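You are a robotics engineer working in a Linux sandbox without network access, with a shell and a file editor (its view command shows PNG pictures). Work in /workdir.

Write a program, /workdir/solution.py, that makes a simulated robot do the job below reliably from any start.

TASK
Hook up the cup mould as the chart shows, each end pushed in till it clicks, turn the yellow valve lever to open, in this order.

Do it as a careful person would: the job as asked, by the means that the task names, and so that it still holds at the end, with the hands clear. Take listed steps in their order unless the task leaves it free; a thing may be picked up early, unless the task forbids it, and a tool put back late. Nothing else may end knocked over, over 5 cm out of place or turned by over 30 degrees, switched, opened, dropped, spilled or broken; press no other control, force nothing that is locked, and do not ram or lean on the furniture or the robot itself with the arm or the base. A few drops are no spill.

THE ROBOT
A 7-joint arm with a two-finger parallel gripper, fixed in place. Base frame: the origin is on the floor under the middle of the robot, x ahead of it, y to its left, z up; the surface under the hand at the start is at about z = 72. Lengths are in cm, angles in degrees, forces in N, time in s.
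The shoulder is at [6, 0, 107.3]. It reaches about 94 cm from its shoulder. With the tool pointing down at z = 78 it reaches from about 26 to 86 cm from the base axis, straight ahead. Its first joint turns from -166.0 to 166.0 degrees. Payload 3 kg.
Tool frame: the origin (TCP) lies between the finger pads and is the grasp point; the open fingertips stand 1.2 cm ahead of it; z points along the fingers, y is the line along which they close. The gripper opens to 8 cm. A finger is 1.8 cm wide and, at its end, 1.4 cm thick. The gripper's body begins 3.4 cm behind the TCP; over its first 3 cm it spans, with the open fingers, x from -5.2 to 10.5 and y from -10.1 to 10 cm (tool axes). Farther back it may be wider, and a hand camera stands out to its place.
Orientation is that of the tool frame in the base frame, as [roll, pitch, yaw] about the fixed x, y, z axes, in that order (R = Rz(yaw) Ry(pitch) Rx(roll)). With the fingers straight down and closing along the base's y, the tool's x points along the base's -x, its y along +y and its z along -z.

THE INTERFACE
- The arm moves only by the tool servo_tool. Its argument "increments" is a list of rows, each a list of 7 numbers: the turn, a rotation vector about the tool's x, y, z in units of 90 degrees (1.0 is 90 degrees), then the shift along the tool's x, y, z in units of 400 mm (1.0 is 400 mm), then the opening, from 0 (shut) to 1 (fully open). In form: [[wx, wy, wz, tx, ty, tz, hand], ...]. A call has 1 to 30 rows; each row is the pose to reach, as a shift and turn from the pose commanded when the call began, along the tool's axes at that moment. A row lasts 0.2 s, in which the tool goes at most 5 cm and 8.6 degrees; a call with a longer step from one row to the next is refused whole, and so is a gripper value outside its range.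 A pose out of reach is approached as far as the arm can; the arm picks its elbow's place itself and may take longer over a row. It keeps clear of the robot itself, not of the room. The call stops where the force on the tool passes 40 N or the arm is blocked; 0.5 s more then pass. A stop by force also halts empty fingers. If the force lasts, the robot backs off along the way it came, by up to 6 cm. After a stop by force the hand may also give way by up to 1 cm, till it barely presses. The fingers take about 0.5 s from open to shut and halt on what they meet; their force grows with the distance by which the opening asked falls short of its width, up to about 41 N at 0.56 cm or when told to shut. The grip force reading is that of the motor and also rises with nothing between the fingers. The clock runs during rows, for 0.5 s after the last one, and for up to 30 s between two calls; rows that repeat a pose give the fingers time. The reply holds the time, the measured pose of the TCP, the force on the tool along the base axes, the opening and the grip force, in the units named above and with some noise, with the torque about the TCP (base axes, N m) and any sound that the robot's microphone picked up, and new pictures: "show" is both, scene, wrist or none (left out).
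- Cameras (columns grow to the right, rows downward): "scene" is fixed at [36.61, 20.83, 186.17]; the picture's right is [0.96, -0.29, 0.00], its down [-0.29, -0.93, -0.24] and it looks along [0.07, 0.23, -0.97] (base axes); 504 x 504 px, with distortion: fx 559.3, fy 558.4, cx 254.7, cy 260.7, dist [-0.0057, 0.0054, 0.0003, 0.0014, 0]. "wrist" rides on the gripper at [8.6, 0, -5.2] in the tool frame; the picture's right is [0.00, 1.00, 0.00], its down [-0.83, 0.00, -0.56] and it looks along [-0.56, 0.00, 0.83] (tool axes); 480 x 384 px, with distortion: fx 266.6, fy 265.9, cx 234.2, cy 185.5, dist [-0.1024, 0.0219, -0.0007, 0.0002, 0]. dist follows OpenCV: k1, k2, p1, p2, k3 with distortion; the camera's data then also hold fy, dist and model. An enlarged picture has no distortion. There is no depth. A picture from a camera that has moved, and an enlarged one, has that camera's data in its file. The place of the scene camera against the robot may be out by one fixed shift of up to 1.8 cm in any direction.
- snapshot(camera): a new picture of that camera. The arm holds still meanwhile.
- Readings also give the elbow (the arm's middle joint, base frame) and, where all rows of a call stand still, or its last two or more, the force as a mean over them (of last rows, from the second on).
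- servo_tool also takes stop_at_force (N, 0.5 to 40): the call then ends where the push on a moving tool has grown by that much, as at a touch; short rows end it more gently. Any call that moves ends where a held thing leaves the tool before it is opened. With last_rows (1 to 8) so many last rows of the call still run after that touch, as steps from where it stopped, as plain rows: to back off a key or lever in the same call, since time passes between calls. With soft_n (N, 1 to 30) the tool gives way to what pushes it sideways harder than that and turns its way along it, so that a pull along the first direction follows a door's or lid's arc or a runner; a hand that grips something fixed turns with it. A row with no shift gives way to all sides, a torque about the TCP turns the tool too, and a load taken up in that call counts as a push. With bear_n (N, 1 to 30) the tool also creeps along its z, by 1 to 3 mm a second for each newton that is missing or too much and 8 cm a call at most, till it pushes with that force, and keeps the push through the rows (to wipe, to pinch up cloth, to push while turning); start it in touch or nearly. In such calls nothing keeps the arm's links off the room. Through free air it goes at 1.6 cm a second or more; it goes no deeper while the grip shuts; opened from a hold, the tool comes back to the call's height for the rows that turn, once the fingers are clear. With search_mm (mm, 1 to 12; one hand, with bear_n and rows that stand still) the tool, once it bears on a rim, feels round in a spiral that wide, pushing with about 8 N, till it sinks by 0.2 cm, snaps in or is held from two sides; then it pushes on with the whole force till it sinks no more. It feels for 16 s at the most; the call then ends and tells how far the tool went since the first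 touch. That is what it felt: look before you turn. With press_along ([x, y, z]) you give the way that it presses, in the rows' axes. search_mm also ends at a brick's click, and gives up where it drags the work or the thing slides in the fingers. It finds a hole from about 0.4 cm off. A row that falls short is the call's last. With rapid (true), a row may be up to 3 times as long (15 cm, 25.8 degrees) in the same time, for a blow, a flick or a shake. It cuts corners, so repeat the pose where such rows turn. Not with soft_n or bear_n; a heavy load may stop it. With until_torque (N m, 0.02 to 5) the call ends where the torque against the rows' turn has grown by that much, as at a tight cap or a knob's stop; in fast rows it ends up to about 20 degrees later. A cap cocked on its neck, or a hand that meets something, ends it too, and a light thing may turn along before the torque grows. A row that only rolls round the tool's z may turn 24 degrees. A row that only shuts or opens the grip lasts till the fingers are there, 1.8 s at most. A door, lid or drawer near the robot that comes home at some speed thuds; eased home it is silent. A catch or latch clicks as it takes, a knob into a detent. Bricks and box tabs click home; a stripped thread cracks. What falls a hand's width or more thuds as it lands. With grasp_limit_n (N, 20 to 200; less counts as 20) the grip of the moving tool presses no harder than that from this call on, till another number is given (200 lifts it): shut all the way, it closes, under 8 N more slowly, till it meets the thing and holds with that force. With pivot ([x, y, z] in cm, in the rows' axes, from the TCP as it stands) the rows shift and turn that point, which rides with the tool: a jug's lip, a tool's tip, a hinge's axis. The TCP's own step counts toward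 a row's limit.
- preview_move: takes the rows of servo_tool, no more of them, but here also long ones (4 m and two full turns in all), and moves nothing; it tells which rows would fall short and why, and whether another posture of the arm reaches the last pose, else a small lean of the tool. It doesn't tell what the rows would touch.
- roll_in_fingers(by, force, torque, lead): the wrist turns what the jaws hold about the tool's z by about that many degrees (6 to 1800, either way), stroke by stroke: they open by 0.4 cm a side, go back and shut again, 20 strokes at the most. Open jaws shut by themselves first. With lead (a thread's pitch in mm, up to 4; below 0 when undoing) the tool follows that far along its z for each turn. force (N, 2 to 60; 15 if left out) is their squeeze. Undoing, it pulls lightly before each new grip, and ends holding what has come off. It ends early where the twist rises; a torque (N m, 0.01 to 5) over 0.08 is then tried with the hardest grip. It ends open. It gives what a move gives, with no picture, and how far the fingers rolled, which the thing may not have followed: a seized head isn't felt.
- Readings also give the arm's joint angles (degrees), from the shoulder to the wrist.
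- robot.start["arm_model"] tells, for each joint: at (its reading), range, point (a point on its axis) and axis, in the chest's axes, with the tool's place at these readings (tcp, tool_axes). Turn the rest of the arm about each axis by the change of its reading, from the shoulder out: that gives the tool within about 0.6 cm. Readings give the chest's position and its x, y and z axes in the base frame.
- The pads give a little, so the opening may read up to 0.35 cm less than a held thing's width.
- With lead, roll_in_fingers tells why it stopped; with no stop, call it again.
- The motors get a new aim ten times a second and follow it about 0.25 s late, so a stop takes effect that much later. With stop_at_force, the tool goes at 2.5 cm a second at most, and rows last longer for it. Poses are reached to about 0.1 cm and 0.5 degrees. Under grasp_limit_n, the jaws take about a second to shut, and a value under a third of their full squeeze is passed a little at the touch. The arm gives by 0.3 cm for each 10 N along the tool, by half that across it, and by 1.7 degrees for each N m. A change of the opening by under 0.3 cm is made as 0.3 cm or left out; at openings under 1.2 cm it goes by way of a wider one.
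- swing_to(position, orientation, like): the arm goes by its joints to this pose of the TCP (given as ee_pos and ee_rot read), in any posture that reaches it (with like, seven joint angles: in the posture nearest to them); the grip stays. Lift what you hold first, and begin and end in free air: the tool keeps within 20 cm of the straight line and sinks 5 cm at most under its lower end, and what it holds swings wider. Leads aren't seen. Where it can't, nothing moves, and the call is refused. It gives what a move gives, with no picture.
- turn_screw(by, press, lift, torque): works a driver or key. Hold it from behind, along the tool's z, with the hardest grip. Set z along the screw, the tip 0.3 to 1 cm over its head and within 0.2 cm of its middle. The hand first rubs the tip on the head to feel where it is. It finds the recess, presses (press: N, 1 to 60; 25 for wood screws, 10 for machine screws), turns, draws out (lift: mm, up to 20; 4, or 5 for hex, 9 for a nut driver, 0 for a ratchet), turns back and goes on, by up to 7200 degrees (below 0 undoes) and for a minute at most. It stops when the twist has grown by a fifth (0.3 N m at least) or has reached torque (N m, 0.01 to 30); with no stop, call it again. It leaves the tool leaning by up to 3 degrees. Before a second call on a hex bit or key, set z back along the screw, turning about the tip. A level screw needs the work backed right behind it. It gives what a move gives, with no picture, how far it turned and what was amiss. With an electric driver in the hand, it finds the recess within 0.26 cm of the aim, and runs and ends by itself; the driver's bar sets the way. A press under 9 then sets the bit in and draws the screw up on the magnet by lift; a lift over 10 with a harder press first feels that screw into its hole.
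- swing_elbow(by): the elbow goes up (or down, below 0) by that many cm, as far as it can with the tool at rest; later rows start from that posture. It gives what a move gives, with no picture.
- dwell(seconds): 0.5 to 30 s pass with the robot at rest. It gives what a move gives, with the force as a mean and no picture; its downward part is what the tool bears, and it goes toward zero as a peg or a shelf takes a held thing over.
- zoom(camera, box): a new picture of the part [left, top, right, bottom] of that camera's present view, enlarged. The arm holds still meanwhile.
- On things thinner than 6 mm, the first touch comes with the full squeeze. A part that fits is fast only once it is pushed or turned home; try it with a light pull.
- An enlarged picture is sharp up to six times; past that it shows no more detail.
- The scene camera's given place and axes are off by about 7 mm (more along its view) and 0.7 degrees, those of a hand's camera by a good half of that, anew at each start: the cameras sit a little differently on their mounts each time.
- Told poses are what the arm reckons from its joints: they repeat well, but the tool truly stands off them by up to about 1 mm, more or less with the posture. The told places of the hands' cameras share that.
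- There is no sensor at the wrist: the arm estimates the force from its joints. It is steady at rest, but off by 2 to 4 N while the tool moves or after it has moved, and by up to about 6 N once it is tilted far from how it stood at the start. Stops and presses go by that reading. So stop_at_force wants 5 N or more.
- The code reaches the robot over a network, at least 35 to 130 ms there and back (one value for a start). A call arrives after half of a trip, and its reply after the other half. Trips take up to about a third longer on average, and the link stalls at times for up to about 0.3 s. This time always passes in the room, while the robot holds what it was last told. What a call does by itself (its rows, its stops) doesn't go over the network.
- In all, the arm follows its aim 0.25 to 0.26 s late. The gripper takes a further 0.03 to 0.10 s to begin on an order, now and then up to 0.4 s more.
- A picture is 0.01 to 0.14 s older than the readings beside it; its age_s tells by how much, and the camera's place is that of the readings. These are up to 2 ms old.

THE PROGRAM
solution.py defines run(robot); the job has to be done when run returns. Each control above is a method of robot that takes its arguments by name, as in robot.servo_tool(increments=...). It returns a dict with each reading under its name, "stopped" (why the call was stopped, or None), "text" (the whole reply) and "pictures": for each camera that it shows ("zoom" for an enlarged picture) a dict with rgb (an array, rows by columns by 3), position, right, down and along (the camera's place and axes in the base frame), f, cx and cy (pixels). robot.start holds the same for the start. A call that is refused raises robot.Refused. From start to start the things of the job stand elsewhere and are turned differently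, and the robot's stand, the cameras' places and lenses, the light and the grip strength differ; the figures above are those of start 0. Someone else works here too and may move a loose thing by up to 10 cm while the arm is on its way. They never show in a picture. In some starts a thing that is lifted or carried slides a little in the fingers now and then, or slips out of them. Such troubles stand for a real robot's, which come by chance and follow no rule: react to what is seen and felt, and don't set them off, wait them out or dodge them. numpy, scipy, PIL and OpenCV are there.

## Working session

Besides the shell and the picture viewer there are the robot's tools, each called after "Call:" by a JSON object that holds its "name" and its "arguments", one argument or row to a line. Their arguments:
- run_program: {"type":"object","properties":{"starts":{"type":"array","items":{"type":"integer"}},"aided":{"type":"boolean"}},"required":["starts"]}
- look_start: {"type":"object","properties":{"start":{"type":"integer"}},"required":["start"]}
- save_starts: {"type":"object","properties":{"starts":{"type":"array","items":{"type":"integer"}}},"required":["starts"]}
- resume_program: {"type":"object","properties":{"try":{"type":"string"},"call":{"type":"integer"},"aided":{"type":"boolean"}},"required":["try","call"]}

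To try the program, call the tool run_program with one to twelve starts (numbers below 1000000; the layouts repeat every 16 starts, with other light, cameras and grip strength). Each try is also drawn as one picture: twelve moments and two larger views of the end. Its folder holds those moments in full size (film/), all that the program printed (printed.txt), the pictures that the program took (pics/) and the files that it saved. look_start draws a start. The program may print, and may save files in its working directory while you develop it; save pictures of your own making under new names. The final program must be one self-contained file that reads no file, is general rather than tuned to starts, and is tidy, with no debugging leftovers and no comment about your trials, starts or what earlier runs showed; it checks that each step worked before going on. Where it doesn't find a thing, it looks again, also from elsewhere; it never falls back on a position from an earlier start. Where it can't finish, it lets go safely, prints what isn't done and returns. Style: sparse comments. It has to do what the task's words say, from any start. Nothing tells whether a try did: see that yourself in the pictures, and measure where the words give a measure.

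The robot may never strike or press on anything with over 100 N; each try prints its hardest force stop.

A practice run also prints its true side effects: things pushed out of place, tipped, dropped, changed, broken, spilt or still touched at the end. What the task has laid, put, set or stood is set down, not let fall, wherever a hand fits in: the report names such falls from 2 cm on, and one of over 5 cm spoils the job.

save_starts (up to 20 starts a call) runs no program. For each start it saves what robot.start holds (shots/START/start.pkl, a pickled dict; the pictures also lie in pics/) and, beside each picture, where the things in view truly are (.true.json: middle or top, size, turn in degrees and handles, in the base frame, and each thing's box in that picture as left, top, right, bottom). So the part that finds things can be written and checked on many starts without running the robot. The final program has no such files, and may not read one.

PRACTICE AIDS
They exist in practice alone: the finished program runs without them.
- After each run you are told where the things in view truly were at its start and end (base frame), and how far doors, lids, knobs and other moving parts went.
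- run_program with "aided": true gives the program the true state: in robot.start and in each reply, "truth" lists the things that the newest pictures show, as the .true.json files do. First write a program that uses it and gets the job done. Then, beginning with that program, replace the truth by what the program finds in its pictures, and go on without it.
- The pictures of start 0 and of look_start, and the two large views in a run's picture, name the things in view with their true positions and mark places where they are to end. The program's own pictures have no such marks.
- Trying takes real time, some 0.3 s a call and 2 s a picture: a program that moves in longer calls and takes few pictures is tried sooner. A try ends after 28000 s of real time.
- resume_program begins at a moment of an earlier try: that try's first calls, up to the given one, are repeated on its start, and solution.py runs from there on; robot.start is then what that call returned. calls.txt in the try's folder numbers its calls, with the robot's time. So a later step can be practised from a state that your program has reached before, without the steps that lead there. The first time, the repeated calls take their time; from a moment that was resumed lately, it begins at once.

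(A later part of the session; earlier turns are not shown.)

Call:
{"name": "run_program", "arguments": {
  "starts": [100002,210003,320006,430008,540009,650010,760012,870014,980011,123457,234560,345671]
}}

```text
start 100002: the program ran to its end; ended at 656 s after 415 calls; force stops 0; side effects: none; picture: runs/034_start100002/film.png
truly, at the start (base frame, cm): red hose middle [20.8, 54.6, 72.5]; red coupling middle [9.1, 66.6, 72.8], turned 106.0 degrees; red coupling middle [32.5, 42.5, 72.8], turned -41.0 degrees; blue hose middle [16.1, 50.4, 72.5]; blue coupling middle [4.3, 61.7, 72.8], turned -155.0 degrees; blue coupling middle [28.0, 39.3, 72.8], turned -89.0 degrees; black hose middle [46.8, 41.9, 72.6]; black coupling middle [36.6, 50.3, 72.8], turned 24.0 degrees; black coupling middle [56.0, 32.3, 72.8], turned 73.0 degrees; green lead middle [49.9, 24.7, 72.6]; green plug middle [36.9, 30.2, 72.8], turned -109.0 degrees; green plug middle [61.7, 16.8, 72.8], turned -128.0 degrees; orange lead middle [53.7, 14.6, 72.4]; orange plug middle [41.6, 27.0, 72.8], turned -125.0 degrees; orange plug middle [65.7, 2.1, 72.8], turned 92.0 degrees; yellow valve lever middle [33.8, 65.3, 82.1], turned to 0.0 degrees (shut 0.0, open 90.0)
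truly, at the end (base frame, cm): red hose middle [33.6, 47.7, 77.6]; red coupling middle [45.8, 46.6, 78.0], turned -38.0 degrees; red coupling middle [32.4, 60.0, 78.0], turned 136.0 degrees; blue hose middle [28.1, 52.8, 78.0]; blue coupling middle [28.2, 64.3, 78.0], turned 126.0 degrees; blue coupling middle [39.5, 53.0, 78.0], turned 80.0 degrees; black hose middle [40.8, 41.5, 77.4]; black coupling middle [49.1, 43.4, 78.0], turned 178.0 degrees; black coupling middle [42.7, 49.8, 78.0], turned -60.0 degrees; green lead middle [54.0, 27.7, 77.0]; green plug middle [55.7, 36.7, 78.0], turned 134.0 degrees; green plug middle [62.8, 29.6, 78.0], turned -44.0 degrees; orange lead middle [54.3, 27.2, 77.2]; orange plug middle [52.6, 39.9, 78.0], turned -128.0 degrees; orange plug middle [67.1, 25.4, 78.0], turned -46.0 degrees; yellow valve lever middle [33.8, 68.5, 82.1], turned to 90.0 degrees (shut 0.0, open 90.0)
truly, parts that move: yellow valve lever turns from 0 (shut) to 90 (open) degrees: 0 at the start, 0 to 90 on the way, 90 at the end
all hooked up and the valve is open

start 210003: the program ran to its end; ended at 741 s after 467 calls; force stops 1, the hardest at 40 N; side effects: none; picture: runs/034_start210003/film.png
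truly, at the start (base frame, cm): red hose middle [25.3, 49.8, 72.5]; red coupling middle [15.3, 63.3, 72.8], turned -164.0 degrees; red coupling middle [36.1, 36.9, 72.8], turned -137.0 degrees; blue hose middle [17.2, 47.6, 72.5]; blue coupling middle [5.4, 58.7, 72.8], turned -154.0 degrees; blue coupling middle [29.1, 36.4, 72.8], turned -89.0 degrees; black hose middle [38.9, 41.6, 72.6]; black coupling middle [32.4, 53.2, 72.8], turned -128.0 degrees; black coupling middle [45.5, 30.1, 72.8], turned 110.0 degrees; green lead middle [49.6, 30.3, 72.5]; green plug middle [40.6, 41.3, 72.8], turned 18.0 degrees; green plug middle [58.7, 19.4, 72.8], turned 60.0 degrees; orange lead middle [49.6, 20.8, 72.4]; orange plug middle [34.1, 28.5, 72.8], turned 60.0 degrees; orange plug middle [65.1, 13.0, 72.8], turned 70.0 degrees; yellow valve lever middle [30.3, 61.8, 82.1], turned to 0.0 degrees (shut 0.0, open 90.0)
truly, at the end (base frame, cm): red hose middle [30.1, 44.2, 77.5]; red coupling middle [28.9, 56.5, 78.0], turned 154.0 degrees; red coupling middle [42.3, 43.1, 78.0], turned 134.0 degrees; blue hose middle [24.7, 49.2, 77.8]; blue coupling middle [24.7, 60.7, 78.0], turned 109.0 degrees; blue coupling middle [36.0, 49.4, 78.0], turned 134.0 degrees; black hose middle [37.3, 38.0, 77.2]; black coupling middle [39.2, 46.2, 78.0], turned -52.0 degrees; black coupling middle [45.5, 39.8, 77.9], turned -159.0 degrees; green lead middle [50.6, 24.2, 76.6]; green plug middle [52.2, 33.1, 78.0], turned -84.0 degrees; green plug middle [59.3, 26.0, 78.0], turned -91.0 degrees; orange lead middle [50.8, 23.6, 77.0]; orange plug middle [49.1, 36.3, 78.0], turned -47.0 degrees; orange plug middle [63.6, 21.8, 78.0], turned -44.0 degrees; yellow valve lever middle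 [30.3, 64.9, 82.1], turned to 90.0 degrees (shut 0.0, open 90.0)
truly, parts that move: yellow valve lever turns from 0 (shut) to 90 (open) degrees: 0 at the start, 0 to 90 on the way, 90 at the end
all hooked up and the valve is open

start 320006: the program ran to its end; ended at 660 s after 414 calls; force stops 0; side effects: none; picture: runs/034_start320006/film.png
truly, at the start (base frame, cm): red hose middle [27.4, 54.4, 72.5]; red coupling middle [18.1, 68.4, 72.8], turned 15.0 degrees; red coupling middle [36.7, 40.4, 72.8], turned 72.0 degrees; blue hose middle [30.3, 46.2, 72.5]; blue coupling middle [19.7, 58.6, 72.8], turned -98.0 degrees; blue coupling middle [39.8, 33.0, 72.8], turned 107.0 degrees; black hose middle [18.6, 61.2, 72.8]; black coupling middle [7.5, 68.5, 72.8], turned 58.0 degrees; black coupling middle [29.8, 54.1, 72.9], turned 55.0 degrees; green lead middle [55.3, 30.9, 72.5]; green plug middle [45.6, 41.4, 72.8], turned -2.0 degrees; green plug middle [65.0, 20.5, 72.8], turned 98.0 degrees; orange lead middle [64.0, 25.6, 72.4]; orange plug middle [53.0, 38.9, 72.8], turned -29.0 degrees; orange plug middle [76.0, 13.2, 72.8], turned 146.0 degrees; yellow valve lever middle [37.4, 61.8, 82.1], turned to 0.0 degrees (shut 0.0, open 90.0)
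truly, at the end (base frame, cm): red hose middle [37.1, 44.2, 77.7]; red coupling middle [49.4, 43.1, 78.0], turned -51.0 degrees; red coupling middle [36.0, 56.5, 78.0], turned 137.0 degrees; blue hose middle [31.8, 49.3, 78.2]; blue coupling middle [43.0, 49.4, 78.0], turned -49.0 degrees; blue coupling middle [31.8, 60.7, 78.0], turned 135.0 degrees; black hose middle [44.3, 38.0, 77.2]; black coupling middle [52.6, 39.9, 78.0], turned -45.0 degrees; black coupling middle [46.2, 46.3, 78.0], turned 135.0 degrees; green lead middle [57.6, 24.1, 77.1]; green plug middle [59.3, 33.1, 78.0], turned -31.0 degrees; green plug middle [66.4, 26.0, 78.0], turned -115.0 degrees; orange lead middle [57.9, 23.7, 76.7]; orange plug middle [70.6, 21.9, 78.0], turned -45.0 degrees; orange plug middle [56.1, 36.3, 78.0], turned 140.0 degrees; yellow valve lever middle [37.4, 64.9, 82.1], turned to 90.0 degrees (shut 0.0, open 90.0)
truly, parts that move: yellow valve lever turns from 0 (shut) to 90 (open) degrees: 0 at the start, 0 to 90 on the way, 90 at the end
all hooked up and the valve is open

start 430008: the program ran to its end; ended at 676 s after 412 calls; force stops 0; side effects: none; picture: runs/034_start430008/film.png
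truly, at the start (base frame, cm): red hose middle [30.6, 47.2, 72.9]; red coupling middle [24.2, 62.7, 72.8], turned 89.0 degrees; red coupling middle [35.2, 31.1, 72.9], turned -76.0 degrees; blue hose middle [33.6, 42.1, 72.5]; blue coupling middle [20.5, 51.8, 72.8], turned -79.0 degrees; blue coupling middle [47.1, 32.9, 72.8], turned -135.0 degrees; black hose middle [37.3, 32.5, 73.4]; black coupling middle [24.4, 35.6, 72.9], turned -102.0 degrees; black coupling middle [49.6, 27.8, 72.9], turned -113.0 degrees; green lead middle [52.9, 14.9, 72.5]; green plug middle [44.1, 26.1, 72.8], turned -26.0 degrees; green plug middle [61.4, 3.5, 72.8], turned -54.0 degrees; orange lead middle [62.8, 4.7, 72.4]; orange plug middle [49.4, 15.7, 72.8], turned 41.0 degrees; orange plug middle [76.2, -6.1, 72.8], turned 74.0 degrees; yellow valve lever middle [37.4, 54.7, 82.1], turned to 0.0 degrees (shut 0.0, open 90.0)
truly, at the end (base frame, cm): red hose middle [37.1, 37.2, 77.9]; red coupling middle [49.4, 36.0, 78.0], turned -43.0 degrees; red coupling middle [36.0, 49.4, 78.0], turned -44.0 degrees; blue hose middle [31.7, 42.2, 78.1]; blue coupling middle [31.8, 53.7, 78.0], turned 144.0 degrees; blue coupling middle [43.1, 42.4, 78.0], turned 135.0 degrees; black hose middle [44.3, 30.9, 77.7]; black coupling middle [52.6, 32.8, 78.0], turned 136.0 degrees; black coupling middle [46.2, 39.2, 78.0], turned -45.0 degrees; green lead middle [57.6, 17.1, 76.7]; green plug middle [59.3, 26.1, 78.0], turned -143.0 degrees; green plug middle [66.4, 19.0, 78.0], turned -52.0 degrees; orange lead middle [57.9, 16.6, 77.0]; orange plug middle [56.1, 29.3, 78.0], turned -50.0 degrees; orange plug middle [70.6, 14.8, 78.0], turned -37.0 degrees; yellow valve lever middle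 [37.4, 57.9, 82.1], turned to 90.0 degrees (shut 0.0, open 90.0)
truly, parts that move: yellow valve lever turns from 0 (shut) to 90 (open) degrees: 0 at the start, 0 to 90 on the way, 90 at the end
all hooked up and the valve is open

start 540009: the program ran to its end; ended at 674 s after 427 calls; force stops 0; side effects: none; picture: runs/034_start540009/film.png
truly, at the start (base frame, cm): red hose middle [40.5, 59.2, 72.5]; red coupling middle [33.1, 74.3, 72.8], turned 88.0 degrees; red coupling middle [47.8, 44.1, 72.8], turned -59.0 degrees; blue hose middle [31.7, 51.5, 72.5]; blue coupling middle [19.8, 62.6, 72.8], turned -154.0 degrees; blue coupling middle [43.7, 40.4, 72.8], turned -89.0 degrees; black hose middle [55.0, 44.9, 72.6]; black coupling middle [47.1, 55.5, 72.8], turned -52.0 degrees; black coupling middle [63.0, 34.2, 72.8], turned 126.0 degrees; green lead middle [70.6, 32.9, 72.5]; green plug middle [60.7, 43.2, 72.8], turned 33.0 degrees; green plug middle [80.5, 22.7, 72.8], turned 52.0 degrees; orange lead middle [61.7, 23.7, 72.4]; orange plug middle [50.7, 37.0, 72.8], turned 37.0 degrees; orange plug middle [72.7, 10.4, 72.8], turned 46.0 degrees; yellow valve lever middle [44.4, 68.8, 82.1], turned to 0.0 degrees (shut 0.0, open 90.0)
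truly, at the end (base frame, cm): red hose middle [44.2, 51.2, 77.6]; red coupling middle [43.1, 63.5, 78.0], turned 150.0 degrees; red coupling middle [56.5, 50.2, 78.0], turned 128.0 degrees; blue hose middle [38.8, 56.3, 77.8]; blue coupling middle [38.8, 67.8, 78.0], turned 142.0 degrees; blue coupling middle [50.1, 56.5, 78.0], turned 45.0 degrees; black hose middle [51.4, 45.1, 77.4]; black coupling middle [59.7, 46.9, 78.0], turned 55.0 degrees; black coupling middle [53.3, 53.3, 78.0], turned -142.0 degrees; orange plug middle [63.2, 43.4, 78.0], turned 130.0 degrees; yellow valve lever middle [44.4, 72.0, 82.1], turned to 90.0 degrees (shut 0.0, open 90.0)
truly, parts that move: yellow valve lever turns from 0 (shut) to 90 (open) degrees: 0 at the start, 0 to 90 on the way, 90 at the end
all hooked up and the valve is open

start 650010: the program ran to its end; ended at 656 s after 410 calls; force stops 1, the hardest at 41 N; side effects: none; picture: runs/034_start650010/film.png
truly, at the start (base frame, cm): red hose middle [30.4, 68.4, 72.5]; red coupling middle [21.0, 82.4, 72.8], turned -151.0 degrees; red coupling middle [41.1, 55.6, 72.8], turned -141.0 degrees; blue hose middle [34.0, 57.3, 72.5]; blue coupling middle [23.7, 70.0, 72.8], turned -114.0 degrees; blue coupling middle [44.8, 45.1, 72.8], turned 152.0 degrees; black hose middle [46.6, 56.2, 72.6]; black coupling middle [37.5, 65.9, 72.8], turned -46.0 degrees; black coupling middle [55.7, 46.5, 72.8], turned 133.0 degrees; green lead middle [63.4, 29.3, 72.5]; green plug middle [53.7, 39.7, 72.8], turned 32.0 degrees; green plug middle [73.1, 18.9, 72.8], turned 51.0 degrees; orange lead middle [64.6, 23.5, 72.4]; orange plug middle [52.2, 35.5, 72.8], turned 43.0 degrees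; orange plug middle [77.1, 11.5, 72.8], turned 52.0 degrees; yellow valve lever middle [40.9, 72.4, 82.1], turned to 0.0 degrees (shut 0.0, open 90.0)
truly, at the end (base frame, cm): red hose middle [40.7, 54.8, 77.5]; red coupling middle [39.5, 67.1, 78.0], turned 144.0 degrees; red coupling middle [52.9, 53.7, 78.0], turned -34.0 degrees; blue hose middle [35.2, 59.9, 77.8]; blue coupling middle [35.3, 71.3, 78.0], turned 148.0 degrees; blue coupling middle [46.6, 60.0, 78.0], turned 133.0 degrees; black hose middle [47.9, 48.6, 77.3]; black coupling middle [56.1, 50.5, 78.0], turned 134.0 degrees; black coupling middle [49.8, 56.9, 78.0], turned -104.0 degrees; green lead middle [61.1, 34.8, 77.1]; green plug middle [62.8, 43.7, 78.0], turned -74.0 degrees; green plug middle [69.9, 36.6, 78.0], turned 10.0 degrees; orange lead middle [61.4, 34.2, 76.8]; orange plug middle [74.1, 32.5, 78.0], turned -45.0 degrees; orange plug middle [59.7, 46.9, 78.0], turned 160.0 degrees; yellow valve lever middle [40.9, 75.6, 82.1], turned to 90.0 degrees (shut 0.0, open 90.0)
truly, parts that move: yellow valve lever turns from 0 (shut) to 90 (open) degrees: 0 at the start, 0 to 90 on the way, 90 at the end
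all hooked up and the valve is open

start 760012: the program ran to its end; ended at 659 s after 403 calls; force stops 0; side effects: none; picture: runs/034_start760012/film.png
truly, at the start (base frame, cm): red hose middle [30.9, 41.8, 72.5]; red coupling middle [20.1, 54.6, 72.8], turned 102.0 degrees; red coupling middle [41.8, 28.9, 72.8], turned -45.0 degrees; blue hose middle [23.1, 40.8, 72.5]; blue coupling middle [35.4, 30.1, 72.8], turned -87.0 degrees; black hose middle [39.4, 38.8, 72.6]; black coupling middle [30.1, 48.4, 72.8], turned -45.0 degrees; black coupling middle [48.6, 29.3, 72.8], turned 134.0 degrees; green lead middle [64.9, 13.1, 72.5]; green plug middle [52.5, 20.0, 72.8], turned 50.0 degrees; green plug middle [77.4, 6.2, 72.8], turned 69.0 degrees; orange lead middle [57.8, 9.4, 72.4]; orange plug middle [43.4, 19.1, 72.8], turned 53.0 degrees; orange plug middle [72.1, -0.3, 72.8], turned 62.0 degrees; yellow valve lever middle [37.4, 54.7, 82.1], turned to 0.0 degrees (shut 0.0, open 90.0)
truly, at the end (base frame, cm): red hose middle [37.1, 37.2, 77.7]; red coupling middle [49.4, 36.0, 78.0], turned -48.0 degrees; red coupling middle [36.0, 49.4, 78.0], turned -45.0 degrees; blue hose middle [31.7, 42.2, 77.9]; blue coupling middle [31.8, 53.7, 78.0], turned 153.0 degrees; blue coupling middle [43.1, 42.4, 78.0], turned 134.0 degrees; black hose middle [44.3, 30.9, 77.4]; black coupling middle [52.6, 32.8, 78.0], turned -145.0 degrees; black coupling middle [46.2, 39.2, 78.0], turned -149.0 degrees; green lead middle [57.6, 17.1, 76.9]; green plug middle [66.4, 19.0, 78.0], turned -32.0 degrees; green plug middle [59.3, 26.1, 78.0], turned -91.0 degrees; orange lead middle [57.9, 16.6, 77.1]; orange plug middle [56.1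, 29.3, 78.0], turned -49.0 degrees; orange plug middle [70.6, 14.8, 78.0], turned -29.0 degrees; yellow valve lever middle [37.4, 57.9, 82.1], turned to 90.0 degrees (shut 0.0, open 90.0)
truly, parts that move: yellow valve lever turns from 0 (shut) to 90 (open) degrees: 0 at the start, 0 to 90 on the way, 90 at the end
all hooked up and the valve is open

start 870014: the program ran to its end; ended at 673 s after 408 calls; force stops 0; side effects: none; picture: runs/034_start870014/film.png
truly, at the start (base frame, cm): red hose middle [70.2, 22.2, 72.5]; red coupling middle [70.2, 39.1, 72.8], turned 62.0 degrees; red coupling middle [70.3, 5.4, 72.8], turned -85.0 degrees; blue hose middle [63.9, 13.3, 72.5]; blue coupling middle [65.9, 29.4, 72.8], turned 152.0 degrees; blue coupling middle [61.9, -2.9, 72.8], turned -143.0 degrees; black hose middle [77.3, 4.8, 72.6]; black coupling middle [78.0, 18.0, 72.8], turned -92.0 degrees; black coupling middle [76.6, -8.5, 72.8], turned 86.0 degrees; green lead middle [69.6, -19.5, 72.5]; green plug middle [69.6, -5.2, 72.8], turned -11.0 degrees; green plug middle [69.6, -33.7, 72.8], turned 8.0 degrees; orange lead middle [67.5, -29.7, 72.4]; orange plug middle [65.3, -12.6, 72.8], turned 5.0 degrees; orange plug middle [69.8, -46.9, 72.8], turned 14.0 degrees; yellow valve lever middle [85.1, 17.2, 82.1], turned to 0.0 degrees (shut 0.0, open 90.0)
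truly, at the end (base frame, cm): red hose middle [72.5, 5.0, 77.6]; red coupling middle [80.4, -4.5, 78.0], turned 90.0 degrees; red coupling middle [80.4, 14.5, 78.0], turned 121.0 degrees; blue hose middle [72.3, 12.4, 77.8]; blue coupling middle [80.4, 20.5, 78.0], turned 115.0 degrees; blue coupling middle [80.4, 4.5, 78.0], turned 68.0 degrees; black hose middle [73.2, -4.5, 77.4]; black coupling middle [80.4, 0.0, 78.0], turned -116.0 degrees; black coupling middle [80.4, -9.0, 78.0], turned -126.0 degrees; green lead middle [72.8, -23.7, 76.8]; green plug middle [80.3, -28.5, 78.0], turned -75.0 degrees; green plug middle [80.3, -18.5, 78.0], turned -126.0 degrees; orange lead middle [72.6, -24.3, 77.1]; orange plug middle [80.4, -14.0, 78.0], turned -98.0 degrees; orange plug middle [80.4, -34.5, 78.0], turned 110.0 degrees; yellow valve lever middle [87.4, 19.5, 82.1], turned to 90.0 degrees (shut 0.0, open 90.0)
truly, parts that move: yellow valve lever turns from 0 (shut) to 90 (open) degrees: 0 at the start, 0 to 90 on the way, 90 at the end
all hooked up and the valve is open

start 980011: the program ran to its end; ended at 606 s after 396 calls; force stops 0; side effects: none; picture: runs/034_start980011/film.png
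truly, at the start (base frame, cm): red hose middle [26.9, 59.7, 72.5]; red coupling middle [15.9, 72.5, 72.8], turned 103.0 degrees; red coupling middle [37.8, 47.0, 72.8], turned -45.0 degrees; blue hose middle [24.8, 52.0, 72.5]; blue coupling middle [13.5, 63.8, 72.8], turned -157.0 degrees; blue coupling middle [36.2, 40.3, 72.8], turned -92.0 degrees; black hose middle [44.2, 49.2, 72.6]; black coupling middle [34.6, 58.3, 72.8], turned -43.0 degrees; black coupling middle [53.9, 40.0, 72.8], turned 136.0 degrees; green lead middle [59.8, 26.6, 72.5]; green plug middle [49.2, 36.2, 72.8], turned 37.0 degrees; green plug middle [70.4, 17.1, 72.8], turned 56.0 degrees; orange lead middle [61.1, 19.8, 72.4]; orange plug middle [47.5, 30.5, 72.8], turned 49.0 degrees; orange plug middle [74.7, 9.1, 72.8], turned 58.0 degrees; yellow valve lever middle [37.4, 68.8, 82.1], turned to 0.0 degrees (shut 0.0, open 90.0)
truly, at the end (base frame, cm): red hose middle [37.1, 51.3, 77.6]; red coupling middle [49.4, 50.1, 78.0], turned -48.0 degrees; red coupling middle [36.0, 63.6, 78.0], turned 136.0 degrees; blue hose middle [31.7, 56.3, 77.9]; blue coupling middle [31.8, 67.8, 78.0], turned 159.0 degrees; blue coupling middle [43.1, 56.5, 78.0], turned 134.0 degrees; black hose middle [44.3, 45.1, 77.4]; black coupling middle [46.2, 53.3, 78.0], turned 161.0 degrees; black coupling middle [52.6, 46.9, 78.0], turned 137.0 degrees; green lead middle [57.6, 31.2, 76.7]; green plug middle [66.4, 33.1, 78.0], turned -52.0 degrees; green plug middle [59.3, 40.2, 78.0], turned -149.0 degrees; orange lead middle [57.9, 30.7, 77.0]; orange plug middle [56.1, 43.4, 78.0], turned 142.0 degrees; orange plug middle [70.6, 28.9, 78.0], turned -44.0 degrees; yellow valve lever middle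 [37.4, 72.0, 82.1], turned to 90.0 degrees (shut 0.0, open 90.0)
truly, parts that move: yellow valve lever turns from 0 (shut) to 90 (open) degrees: 0 at the start, 0 to 90 on the way, 90 at the end
all hooked up and the valve is open

start 123457: the program ran to its end; ended at 645 s after 413 calls; force stops 0; side effects: none; picture: runs/034_start123457/film.png
truly, at the start (base frame, cm): red hose middle [77.6, 11.2, 72.5]; red coupling middle [77.4, 28.0, 72.8], turned -157.0 degrees; red coupling middle [78.5, -5.5, 72.8], turned -174.0 degrees; blue hose middle [64.8, 11.3, 72.5]; blue coupling middle [62.9, 27.5, 72.8], turned -115.0 degrees; blue coupling middle [66.7, -4.9, 72.8], turned 149.0 degrees; black hose middle [69.9, -6.8, 72.6]; black coupling middle [66.7, 6.1, 72.8], turned 14.0 degrees; black coupling middle [73.5, -19.6, 72.8], turned 15.0 degrees; green lead middle [69.2, -26.4, 72.5]; green plug middle [69.7, -12.1, 72.8], turned -174.0 degrees; green plug middle [68.7, -40.6, 72.8], turned 7.0 degrees; orange lead middle [63.7, -33.0, 72.4]; orange plug middle [63.0, -15.7, 72.8], turned 0.0 degrees; orange plug middle [64.5, -50.3, 72.8], turned 9.0 degrees; yellow valve lever middle [85.1, 17.3, 82.1], turned to 0.0 degrees (shut 0.0, open 90.0)
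truly, at the end (base frame, cm): red hose middle [72.5, 5.0, 77.6]; red coupling middle [80.4, 14.5, 78.0], turned 96.0 degrees; red coupling middle [80.4, -4.5, 78.0], turned -73.0 degrees; blue hose middle [72.2, 12.4, 77.8]; blue coupling middle [80.4, 20.5, 78.0], turned 95.0 degrees; blue coupling middle [80.4, 4.5, 78.0], turned 18.0 degrees; black hose middle [73.2, -4.5, 77.4]; black coupling middle [80.4, 0.0, 78.0], turned -91.0 degrees; black coupling middle [80.4, -9.0, 78.0], turned 90.0 degrees; green lead middle [72.8, -23.6, 76.9]; green plug middle [80.3, -18.5, 78.0], turned -31.0 degrees; green plug middle [80.3, -28.5, 78.0], turned -12.0 degrees; orange lead middle [72.6, -24.2, 77.2]; orange plug middle [80.4, -14.0, 78.0], turned -16.0 degrees; orange plug middle [80.4, -34.5, 78.0], turned -43.0 degrees; yellow valve lever middle [87.3, 19.5, 82.1], turned to 90.0 degrees (shut 0.0, open 90.0)
truly, parts that move: yellow valve lever turns from 0 (shut) to 90 (open) degrees: 0 at the start, 0 to 90 on the way, 90 at the end
all hooked up and the valve is open

start 234560: the program ran to its end; ended at 656 s after 411 calls; force stops 1, the hardest at 40 N; side effects: none; picture: runs/034_start234560/film.png
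truly, at the start (base frame, cm): red hose middle [33.4, 64.4, 72.5]; red coupling middle [21.8, 76.6, 72.8], turned 106.0 degrees; red coupling middle [44.9, 52.2, 72.8], turned -42.0 degrees; blue hose middle [22.8, 53.6, 72.5]; blue coupling middle [10.1, 63.8, 72.8], turned -150.0 degrees; blue coupling middle [35.6, 43.5, 72.8], turned -84.0 degrees; black hose middle [43.3, 49.8, 72.6]; black coupling middle [33.1, 58.3, 72.8], turned -39.0 degrees; black coupling middle [53.6, 41.3, 72.8], turned 140.0 degrees; green lead middle [57.0, 28.8, 72.5]; green plug middle [47.7, 39.5, 72.8], turned 30.0 degrees; green plug middle [66.3, 18.0, 72.8], turned 49.0 degrees; orange lead middle [57.6, 20.0, 72.4]; orange plug middle [46.3, 33.0, 72.8], turned 38.0 degrees; orange plug middle [69.0, 7.0, 72.8], turned 47.0 degrees; yellow valve lever middle [37.4, 68.8, 82.1], turned to 0.0 degrees (shut 0.0, open 90.0)
truly, at the end (base frame, cm): red hose middle [37.1, 51.2, 77.6]; red coupling middle [49.4, 50.2, 78.0], turned -45.0 degrees; red coupling middle [36.0, 63.5, 78.0], turned 136.0 degrees; blue hose middle [31.7, 56.3, 77.9]; blue coupling middle [31.8, 67.8, 78.0], turned -115.0 degrees; blue coupling middle [43.1, 56.5, 78.0], turned 134.0 degrees; black hose middle [44.3, 45.1, 77.4]; black coupling middle [46.2, 53.3, 78.0], turned -112.0 degrees; black coupling middle [52.6, 46.9, 78.0], turned 139.0 degrees; green lead middle [57.9, 31.1, 76.9]; green plug middle [59.3, 40.2, 78.0], turned -63.0 degrees; green plug middle [66.4, 33.1, 78.0], turned -51.0 degrees; orange lead middle [57.9, 30.6, 76.7]; orange plug middle [56.1, 43.4, 78.0], turned -150.0 degrees; orange plug middle [70.6, 28.9, 78.0], turned -46.0 degrees; yellow valve lever middle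 [37.4, 72.0, 82.1], turned to 90.0 degrees (shut 0.0, open 90.0)
truly, parts that move: yellow valve lever turns from 0 (shut) to 90 (open) degrees: 0 at the start, 0 to 90 on the way, 90 at the end
all hooked up and the valve is open

start 345671: the program ran to its end; ended at 685 s after 446 calls; force stops 0; side effects: none; picture: runs/034_start345671/film.png
truly, at the start (base frame, cm): red hose middle [30.1, 57.3, 72.5]; red coupling middle [18.3, 69.3, 72.8], turned 107.0 degrees; red coupling middle [41.8, 45.4, 72.8], turned -41.0 degrees; blue hose middle [35.7, 59.2, 72.5]; blue coupling middle [23.3, 69.8, 72.8], turned -152.0 degrees; blue coupling middle [48.1, 48.6, 72.8], turned -86.0 degrees; black hose middle [47.2, 45.6, 72.6]; black coupling middle [37.4, 54.7, 72.8], turned -42.0 degrees; black coupling middle [57.0, 36.6, 72.8], turned 137.0 degrees; green lead middle [57.3, 31.8, 72.5]; green plug middle [45.0, 39.0, 72.8], turned 49.0 degrees; green plug middle [69.7, 24.7, 72.8], turned 68.0 degrees; orange lead middle [52.9, 24.4, 72.4]; orange plug middle [39.2, 35.0, 72.8], turned 50.0 degrees; orange plug middle [66.6, 13.8, 72.8], turned 58.0 degrees; yellow valve lever middle [37.3, 68.9, 82.1], turned to 0.0 degrees (shut 0.0, open 90.0)
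truly, at the end (base frame, cm): red hose middle [37.1, 51.2, 77.6]; red coupling middle [49.4, 50.2, 78.0], turned 134.0 degrees; red coupling middle [36.0, 63.5, 78.0], turned -43.0 degrees; blue hose middle [31.7, 56.3, 77.8]; blue coupling middle [31.7, 67.8, 78.0], turned 152.0 degrees; blue coupling middle [43.0, 56.5, 78.0], turned 132.0 degrees; black hose middle [44.3, 45.1, 77.3]; black coupling middle [46.2, 53.3, 78.0], turned -144.0 degrees; black coupling middle [52.6, 47.0, 78.0], turned -56.0 degrees; green lead middle [57.7, 31.2, 77.0]; green plug middle [59.3, 40.2, 78.0], turned -14.0 degrees; green plug middle [66.4, 33.1, 78.0], turned -120.0 degrees; orange lead middle [57.8, 30.7, 77.0]; orange plug middle [56.1, 43.4, 78.0], turned 102.0 degrees; orange plug middle [70.6, 29.0, 78.0], turned -27.0 degrees; yellow valve lever middle [37.3, 72.0, 82.1], turned to 90.0 degrees (shut 0.0, open 90.0)
truly, parts that move: yellow valve lever turns from 0 (shut) to 90 (open) degrees: 0 at the start, 0 to 90 on the way, 90 at the end
all hooked up and the valve is open
```

```bash
cd /workdir && cmp solution.py keep/v2.py && echo "solution.py is the tested file" && python - <<'E'
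import cv2, glob, numpy as np
P = sorted(glob.glob('runs/034_start540009/pics/*_wrist.png'))[-8:]
ims = [cv2.imread(P[k]) for k in (0, 1, 3, 7)]
cv2.imwrite('tmp/end540009.png', np.vstack([np.hstack(ims[:2]), np.hstack(ims[2:])]))
print([p[-13:] for p in P])
E
```

```text
solution.py is the tested file
['456_wrist.png', '458_wrist.png', '460_wrist.png', '462_wrist.png', '464_wrist.png', '466_wrist.png', '472_wrist.png', '474_wrist.png']
```

View /workdir/tmp/end540009.png

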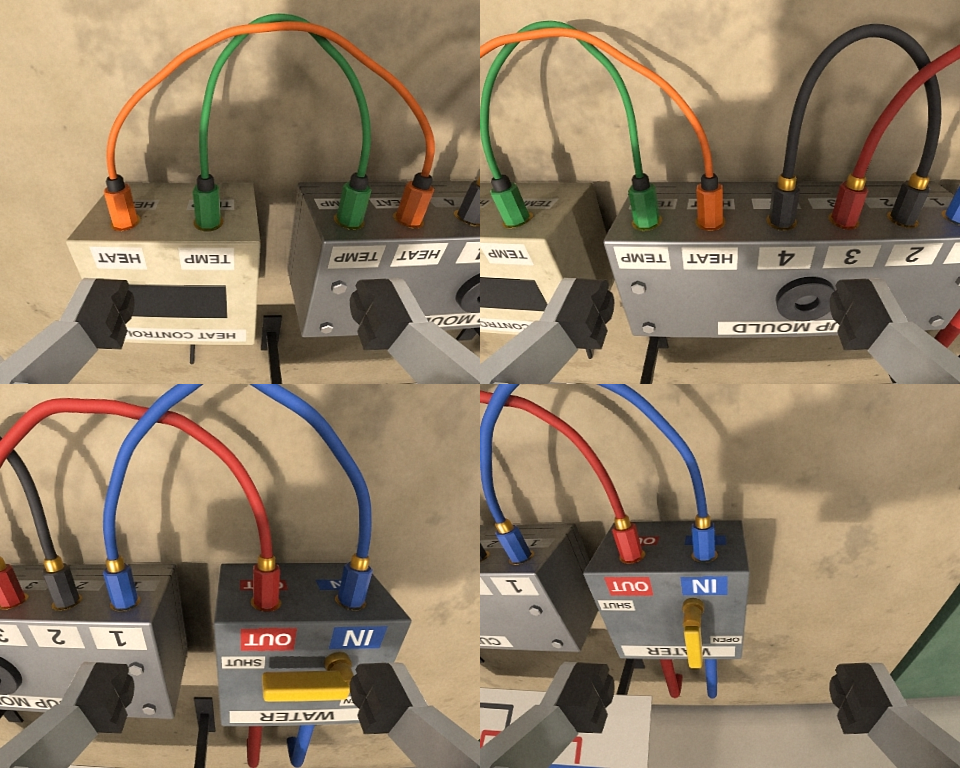

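View /workdir/runs/034_start540009/film.png

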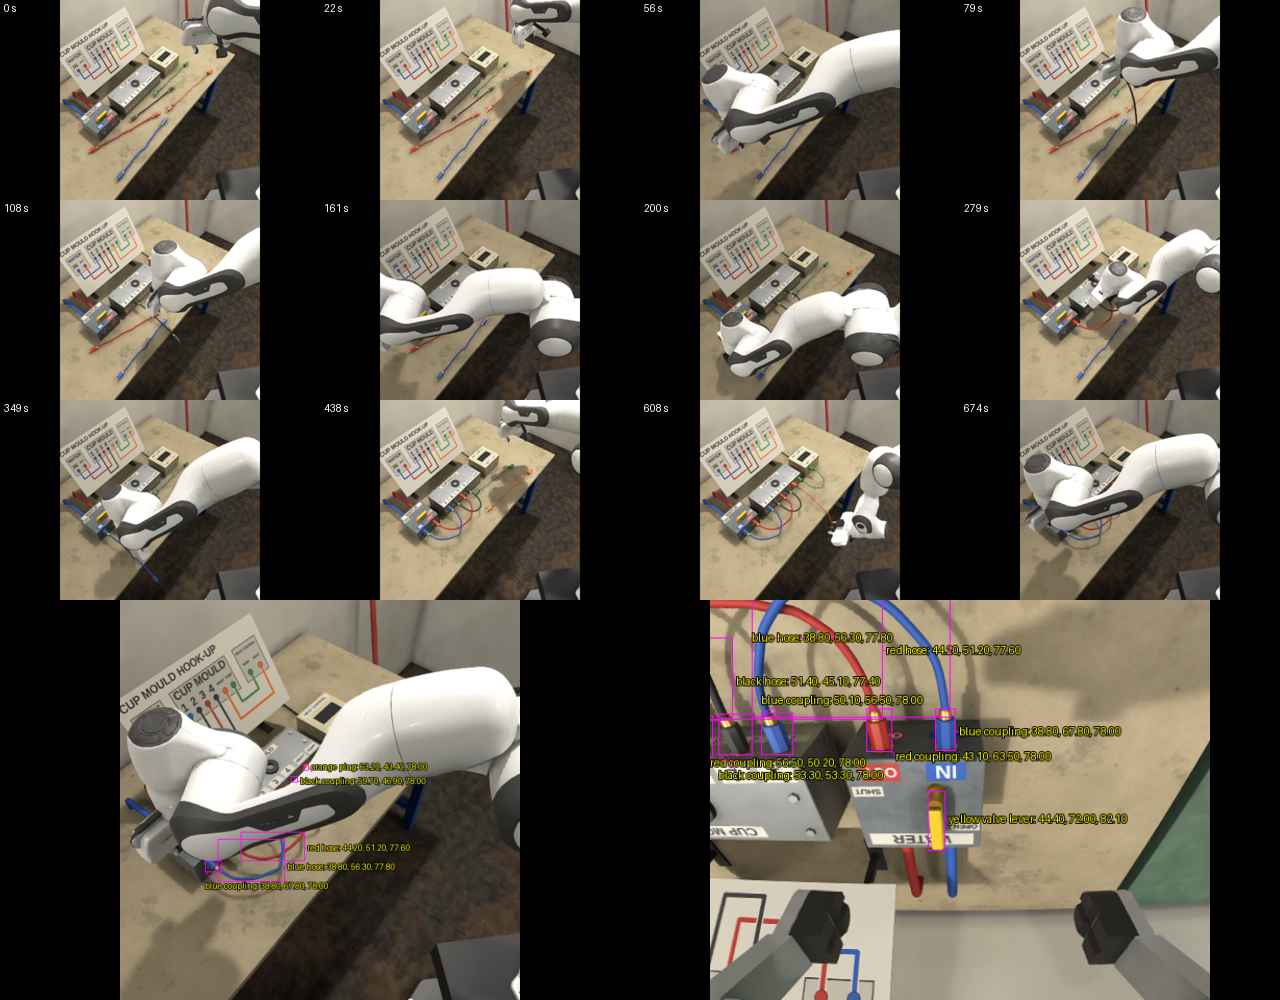

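Call:
{"name": "run_program", "arguments": {
  "starts": [400004,560005,720013,880015]
}}

```text
start 400004: the program ran to its end; ended at 618 s after 396 calls; force stops 0; side effects: none; picture: runs/035_start400004/film.png
truly, at the start (base frame, cm): red hose middle [33.9, 52.4, 72.5]; red coupling middle [22.6, 64.8, 72.8], turned 105.0 degrees; red coupling middle [45.3, 40.0, 72.8], turned -43.0 degrees; blue hose middle [26.0, 51.8, 72.5]; blue coupling middle [14.5, 63.5, 72.8], turned -156.0 degrees; blue coupling middle [37.4, 40.3, 72.8], turned -91.0 degrees; black hose middle [44.5, 46.8, 72.6]; black coupling middle [34.0, 54.9, 72.8], turned -37.0 degrees; black coupling middle [55.0, 38.6, 72.8], turned 142.0 degrees; green lead middle [58.7, 36.4, 72.5]; green plug middle [48.3, 46.2, 72.8], turned 36.0 degrees; green plug middle [69.0, 26.6, 72.8], turned 55.0 degrees; orange lead middle [63.2, 22.9, 72.4]; orange plug middle [51.5, 35.7, 72.8], turned 40.0 degrees; orange plug middle [74.8, 10.1, 72.8], turned 49.0 degrees; yellow valve lever middle [40.9, 65.3, 82.1], turned to 0.0 degrees (shut 0.0, open 90.0)
truly, at the end (base frame, cm): red hose middle [40.7, 47.7, 77.6]; red coupling middle [52.9, 46.6, 78.0], turned 144.0 degrees; red coupling middle [39.5, 60.0, 78.0], turned 138.0 degrees; blue hose middle [35.3, 52.8, 78.1]; blue coupling middle [46.6, 53.0, 78.0], turned 150.0 degrees; blue coupling middle [35.3, 64.3, 78.0], turned 133.0 degrees; black hose middle [47.9, 41.6, 77.3]; black coupling middle [49.8, 49.8, 78.0], turned -147.0 degrees; black coupling middle [56.1, 43.4, 78.0], turned -47.0 degrees; green lead middle [61.1, 27.7, 76.8]; green plug middle [69.9, 29.6, 78.0], turned -70.0 degrees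; green plug middle [62.8, 36.7, 78.0], turned -51.0 degrees; orange lead middle [61.4, 27.1, 77.0]; orange plug middle [74.2, 25.4, 78.0], turned -44.0 degrees; orange plug middle [59.7, 39.9, 78.0], turned -10.0 degrees; yellow valve lever middle [40.9, 68.5, 82.1], turned to 90.0 degrees (shut 0.0, open 90.0)
truly, parts that move: yellow valve lever turns from 0 (shut) to 90 (open) degrees: 0 at the start, 0 to 90 on the way, 90 at the end
all hooked up and the valve is open

start 560005: the program ran to its end; ended at 679 s after 423 calls; force stops 0; side effects: none; picture: runs/035_start560005/film.png
truly, at the start (base frame, cm): red hose middle [40.9, 47.5, 72.5]; red coupling middle [29.0, 59.4, 72.8], turned 107.0 degrees; red coupling middle [52.9, 35.7, 72.8], turned -40.0 degrees; blue hose middle [33.3, 42.5, 72.5]; blue coupling middle [23.7, 55.7, 72.8], turned -165.0 degrees; blue coupling middle [42.9, 29.4, 72.8], turned -100.0 degrees; black hose middle [52.8, 26.3, 72.6]; black coupling middle [44.7, 36.9, 72.8], turned 38.0 degrees; black coupling middle [61.1, 16.0, 72.8], turned 38.0 degrees; green lead middle [67.9, 19.3, 72.5]; green plug middle [60.8, 31.6, 72.8], turned -28.0 degrees; green plug middle [74.2, 6.5, 72.8], turned 67.0 degrees; orange lead middle [68.4, 9.1, 72.4]; orange plug middle [54.3, 19.1, 72.8], turned 6.0 degrees; orange plug middle [82.4, -1.0, 72.8], turned 147.0 degrees; yellow valve lever middle [44.4, 54.7, 82.1], turned to 0.0 degrees (shut 0.0, open 90.0)
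truly, at the end (base frame, cm): red hose middle [44.2, 37.1, 77.7]; red coupling middle [43.1, 49.4, 78.0], turned 139.0 degrees; red coupling middle [56.5, 36.0, 78.0], turned -46.0 degrees; blue hose middle [38.8, 42.2, 78.1]; blue coupling middle [50.1, 42.4, 78.0], turned -35.0 degrees; blue coupling middle [38.8, 53.7, 78.0], turned 135.0 degrees; black hose middle [51.4, 30.9, 77.3]; black coupling middle [53.3, 39.2, 78.0], turned -46.0 degrees; black coupling middle [59.7, 32.8, 78.0], turned 136.0 degrees; green lead middle [64.6, 17.1, 76.8]; green plug middle [73.4, 19.0, 78.0], turned -29.0 degrees; green plug middle [66.3, 26.1, 78.0], turned -154.0 degrees; orange lead middle [64.9, 16.5, 77.0]; orange plug middle [77.7, 14.8, 78.0], turned -38.0 degrees; orange plug middle [63.2, 29.3, 78.0], turned 69.0 degrees; yellow valve lever middle [44.4, 57.9, 82.1], turned to 90.0 degrees (shut 0.0, open 90.0)
truly, parts that move: yellow valve lever turns from 0 (shut) to 90 (open) degrees: 0 at the start, 0 to 90 on the way, 90 at the end
all hooked up and the valve is open

start 720013: the program ran to its end; ended at 650 s after 407 calls; force stops 0; side effects: none; picture: runs/035_start720013/film.png
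truly, at the start (base frame, cm): red hose middle [33.3, 61.4, 72.5]; red coupling middle [22.7, 74.5, 72.8], turned 101.0 degrees; red coupling middle [43.9, 48.4, 72.8], turned -46.0 degrees; blue hose middle [31.2, 55.0, 72.5]; blue coupling middle [20.3, 67.2, 72.8], turned -159.0 degrees; blue coupling middle [42.0, 42.8, 72.8], turned -94.0 degrees; black hose middle [52.9, 45.7, 72.6]; black coupling middle [44.1, 55.7, 72.8], turned -48.0 degrees; black coupling middle [61.7, 35.7, 72.8], turned 131.0 degrees; green lead middle [62.8, 30.0, 72.6]; green plug middle [52.2, 39.5, 72.8], turned 10.0 degrees; green plug middle [72.9, 20.0, 72.9], turned -47.0 degrees; orange lead middle [67.5, 25.2, 72.4]; orange plug middle [52.4, 33.5, 72.8], turned -18.0 degrees; orange plug middle [82.7, 16.8, 72.8], turned 134.0 degrees; yellow valve lever middle [44.4, 68.8, 82.1], turned to 0.0 degrees (shut 0.0, open 90.0)
truly, at the end (base frame, cm): red hose middle [44.2, 51.2, 77.7]; red coupling middle [43.1, 63.5, 78.0], turned -74.0 degrees; red coupling middle [56.5, 50.1, 78.0], turned 74.0 degrees; blue hose middle [38.8, 56.3, 77.9]; blue coupling middle [38.8, 67.8, 78.0], turned 147.0 degrees; blue coupling middle [50.1, 56.5, 78.0], turned 38.0 degrees; black hose middle [51.4, 45.0, 77.5]; black coupling middle [53.3, 53.3, 78.0], turned -67.0 degrees; black coupling middle [59.7, 47.0, 78.0], turned 136.0 degrees; green lead middle [64.6, 31.3, 76.8]; green plug middle [73.4, 33.1, 78.0], turned -44.0 degrees; green plug middle [66.3, 40.2, 78.0], turned -57.0 degrees; orange lead middle [65.0, 30.7, 77.0]; orange plug middle [63.2, 43.4, 78.0], turned 149.0 degrees; orange plug middle [77.7, 28.9, 78.0], turned -40.0 degrees; yellow valve lever middle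 [44.4, 72.0, 82.1], turned to 90.0 degrees (shut 0.0, open 90.0)
truly, parts that move: yellow valve lever turns from 0 (shut) to 90 (open) degrees: 0 at the start, 0 to 90 on the way, 90 at the end
all hooked up and the valve is open

start 880015: the program ran to its end; ended at 694 s after 428 calls; force stops 1, the hardest at 40 N; side effects: none; picture: runs/035_start880015/film.png
truly, at the start (base frame, cm): red hose middle [21.2, 65.4, 72.5]; red coupling middle [9.6, 77.6, 72.8], turned 106.0 degrees; red coupling middle [32.7, 53.3, 72.8], turned -42.0 degrees; blue hose middle [18.9, 57.8, 72.5]; blue coupling middle [8.7, 70.5, 72.8], turned -162.0 degrees; blue coupling middle [29.1, 45.1, 72.8], turned -97.0 degrees; black hose middle [47.5, 43.8, 72.6]; black coupling middle [39.9, 54.7, 72.8], turned -54.0 degrees; black coupling middle [55.1, 32.9, 72.8], turned 124.0 degrees; green lead middle [52.1, 31.2, 72.5]; green plug middle [42.4, 41.7, 72.8], turned 32.0 degrees; green plug middle [61.7, 20.8, 72.8], turned 51.0 degrees; orange lead middle [52.5, 25.1, 72.4]; orange plug middle [38.4, 35.1, 72.8], turned 52.0 degrees; orange plug middle [66.6, 15.1, 72.8], turned 61.0 degrees; yellow valve lever middle [33.8, 72.4, 82.1], turned to 0.0 degrees (shut 0.0, open 90.0)
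truly, at the end (base frame, cm): red hose middle [33.5, 54.8, 77.7]; red coupling middle [45.8, 53.7, 78.0], turned -51.0 degrees; red coupling middle [32.4, 67.1, 78.0], turned 137.0 degrees; blue hose middle [28.3, 59.9, 78.1]; blue coupling middle [39.5, 60.1, 78.0], turned -59.0 degrees; blue coupling middle [28.2, 71.3, 78.0], turned 56.0 degrees; black hose middle [40.8, 48.6, 77.2]; black coupling middle [49.1, 50.5, 78.0], turned 141.0 degrees; black coupling middle [42.7, 56.9, 78.0], turned -156.0 degrees; green lead middle [54.0, 34.7, 76.9]; green plug middle [62.8, 36.7, 78.0], turned -113.0 degrees; green plug middle [55.7, 43.8, 78.0], turned -46.0 degrees; orange lead middle [54.3, 34.2, 77.2]; orange plug middle [52.6, 47.0, 78.0], turned -171.0 degrees; orange plug middle [67.1, 32.5, 78.0], turned -35.0 degrees; yellow valve lever middle [33.8, 75.6, 82.1], turned to 90.0 degrees (shut 0.0, open 90.0)
truly, parts that move: yellow valve lever turns from 0 (shut) to 90 (open) degrees: 0 at the start, 0 to 90 on the way, 90 at the end
all hooked up and the valve is open
```

```bash
cd /workdir && cmp solution.py keep/v2.py && echo same && python3 -c "import ast;ast.parse(open('solution.py').read());print('parses')" && wc -l solution.py && grep -nE "open\(|pickle|imwrite|imread|truth|\.save\(" solution.py; grep -nE "^(import|from) " solution.py; ls -d runs/03[3-9]* | head -40
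```

```text
same
parses
1262 solution.py
7:import itertools
8:from dataclasses import dataclass
10:import cv2
11:import numpy as np
12:from scipy import ndimage
13:from scipy.optimize import least_squares
14:from scipy.spatial import cKDTree
15:from scipy.spatial.transform import Rotation
runs/033_start36
runs/033_start41
runs/033_start43
runs/033_start46
runs/034_start100002
runs/034_start123457
runs/034_start210003
runs/034_start234560
runs/034_start320006
runs/034_start345671
runs/034_start430008
runs/034_start540009
runs/034_start650010
runs/034_start760012
runs/034_start870014
runs/034_start980011
runs/035_start400004
runs/035_start560005
runs/035_start720013
runs/035_start880015
```

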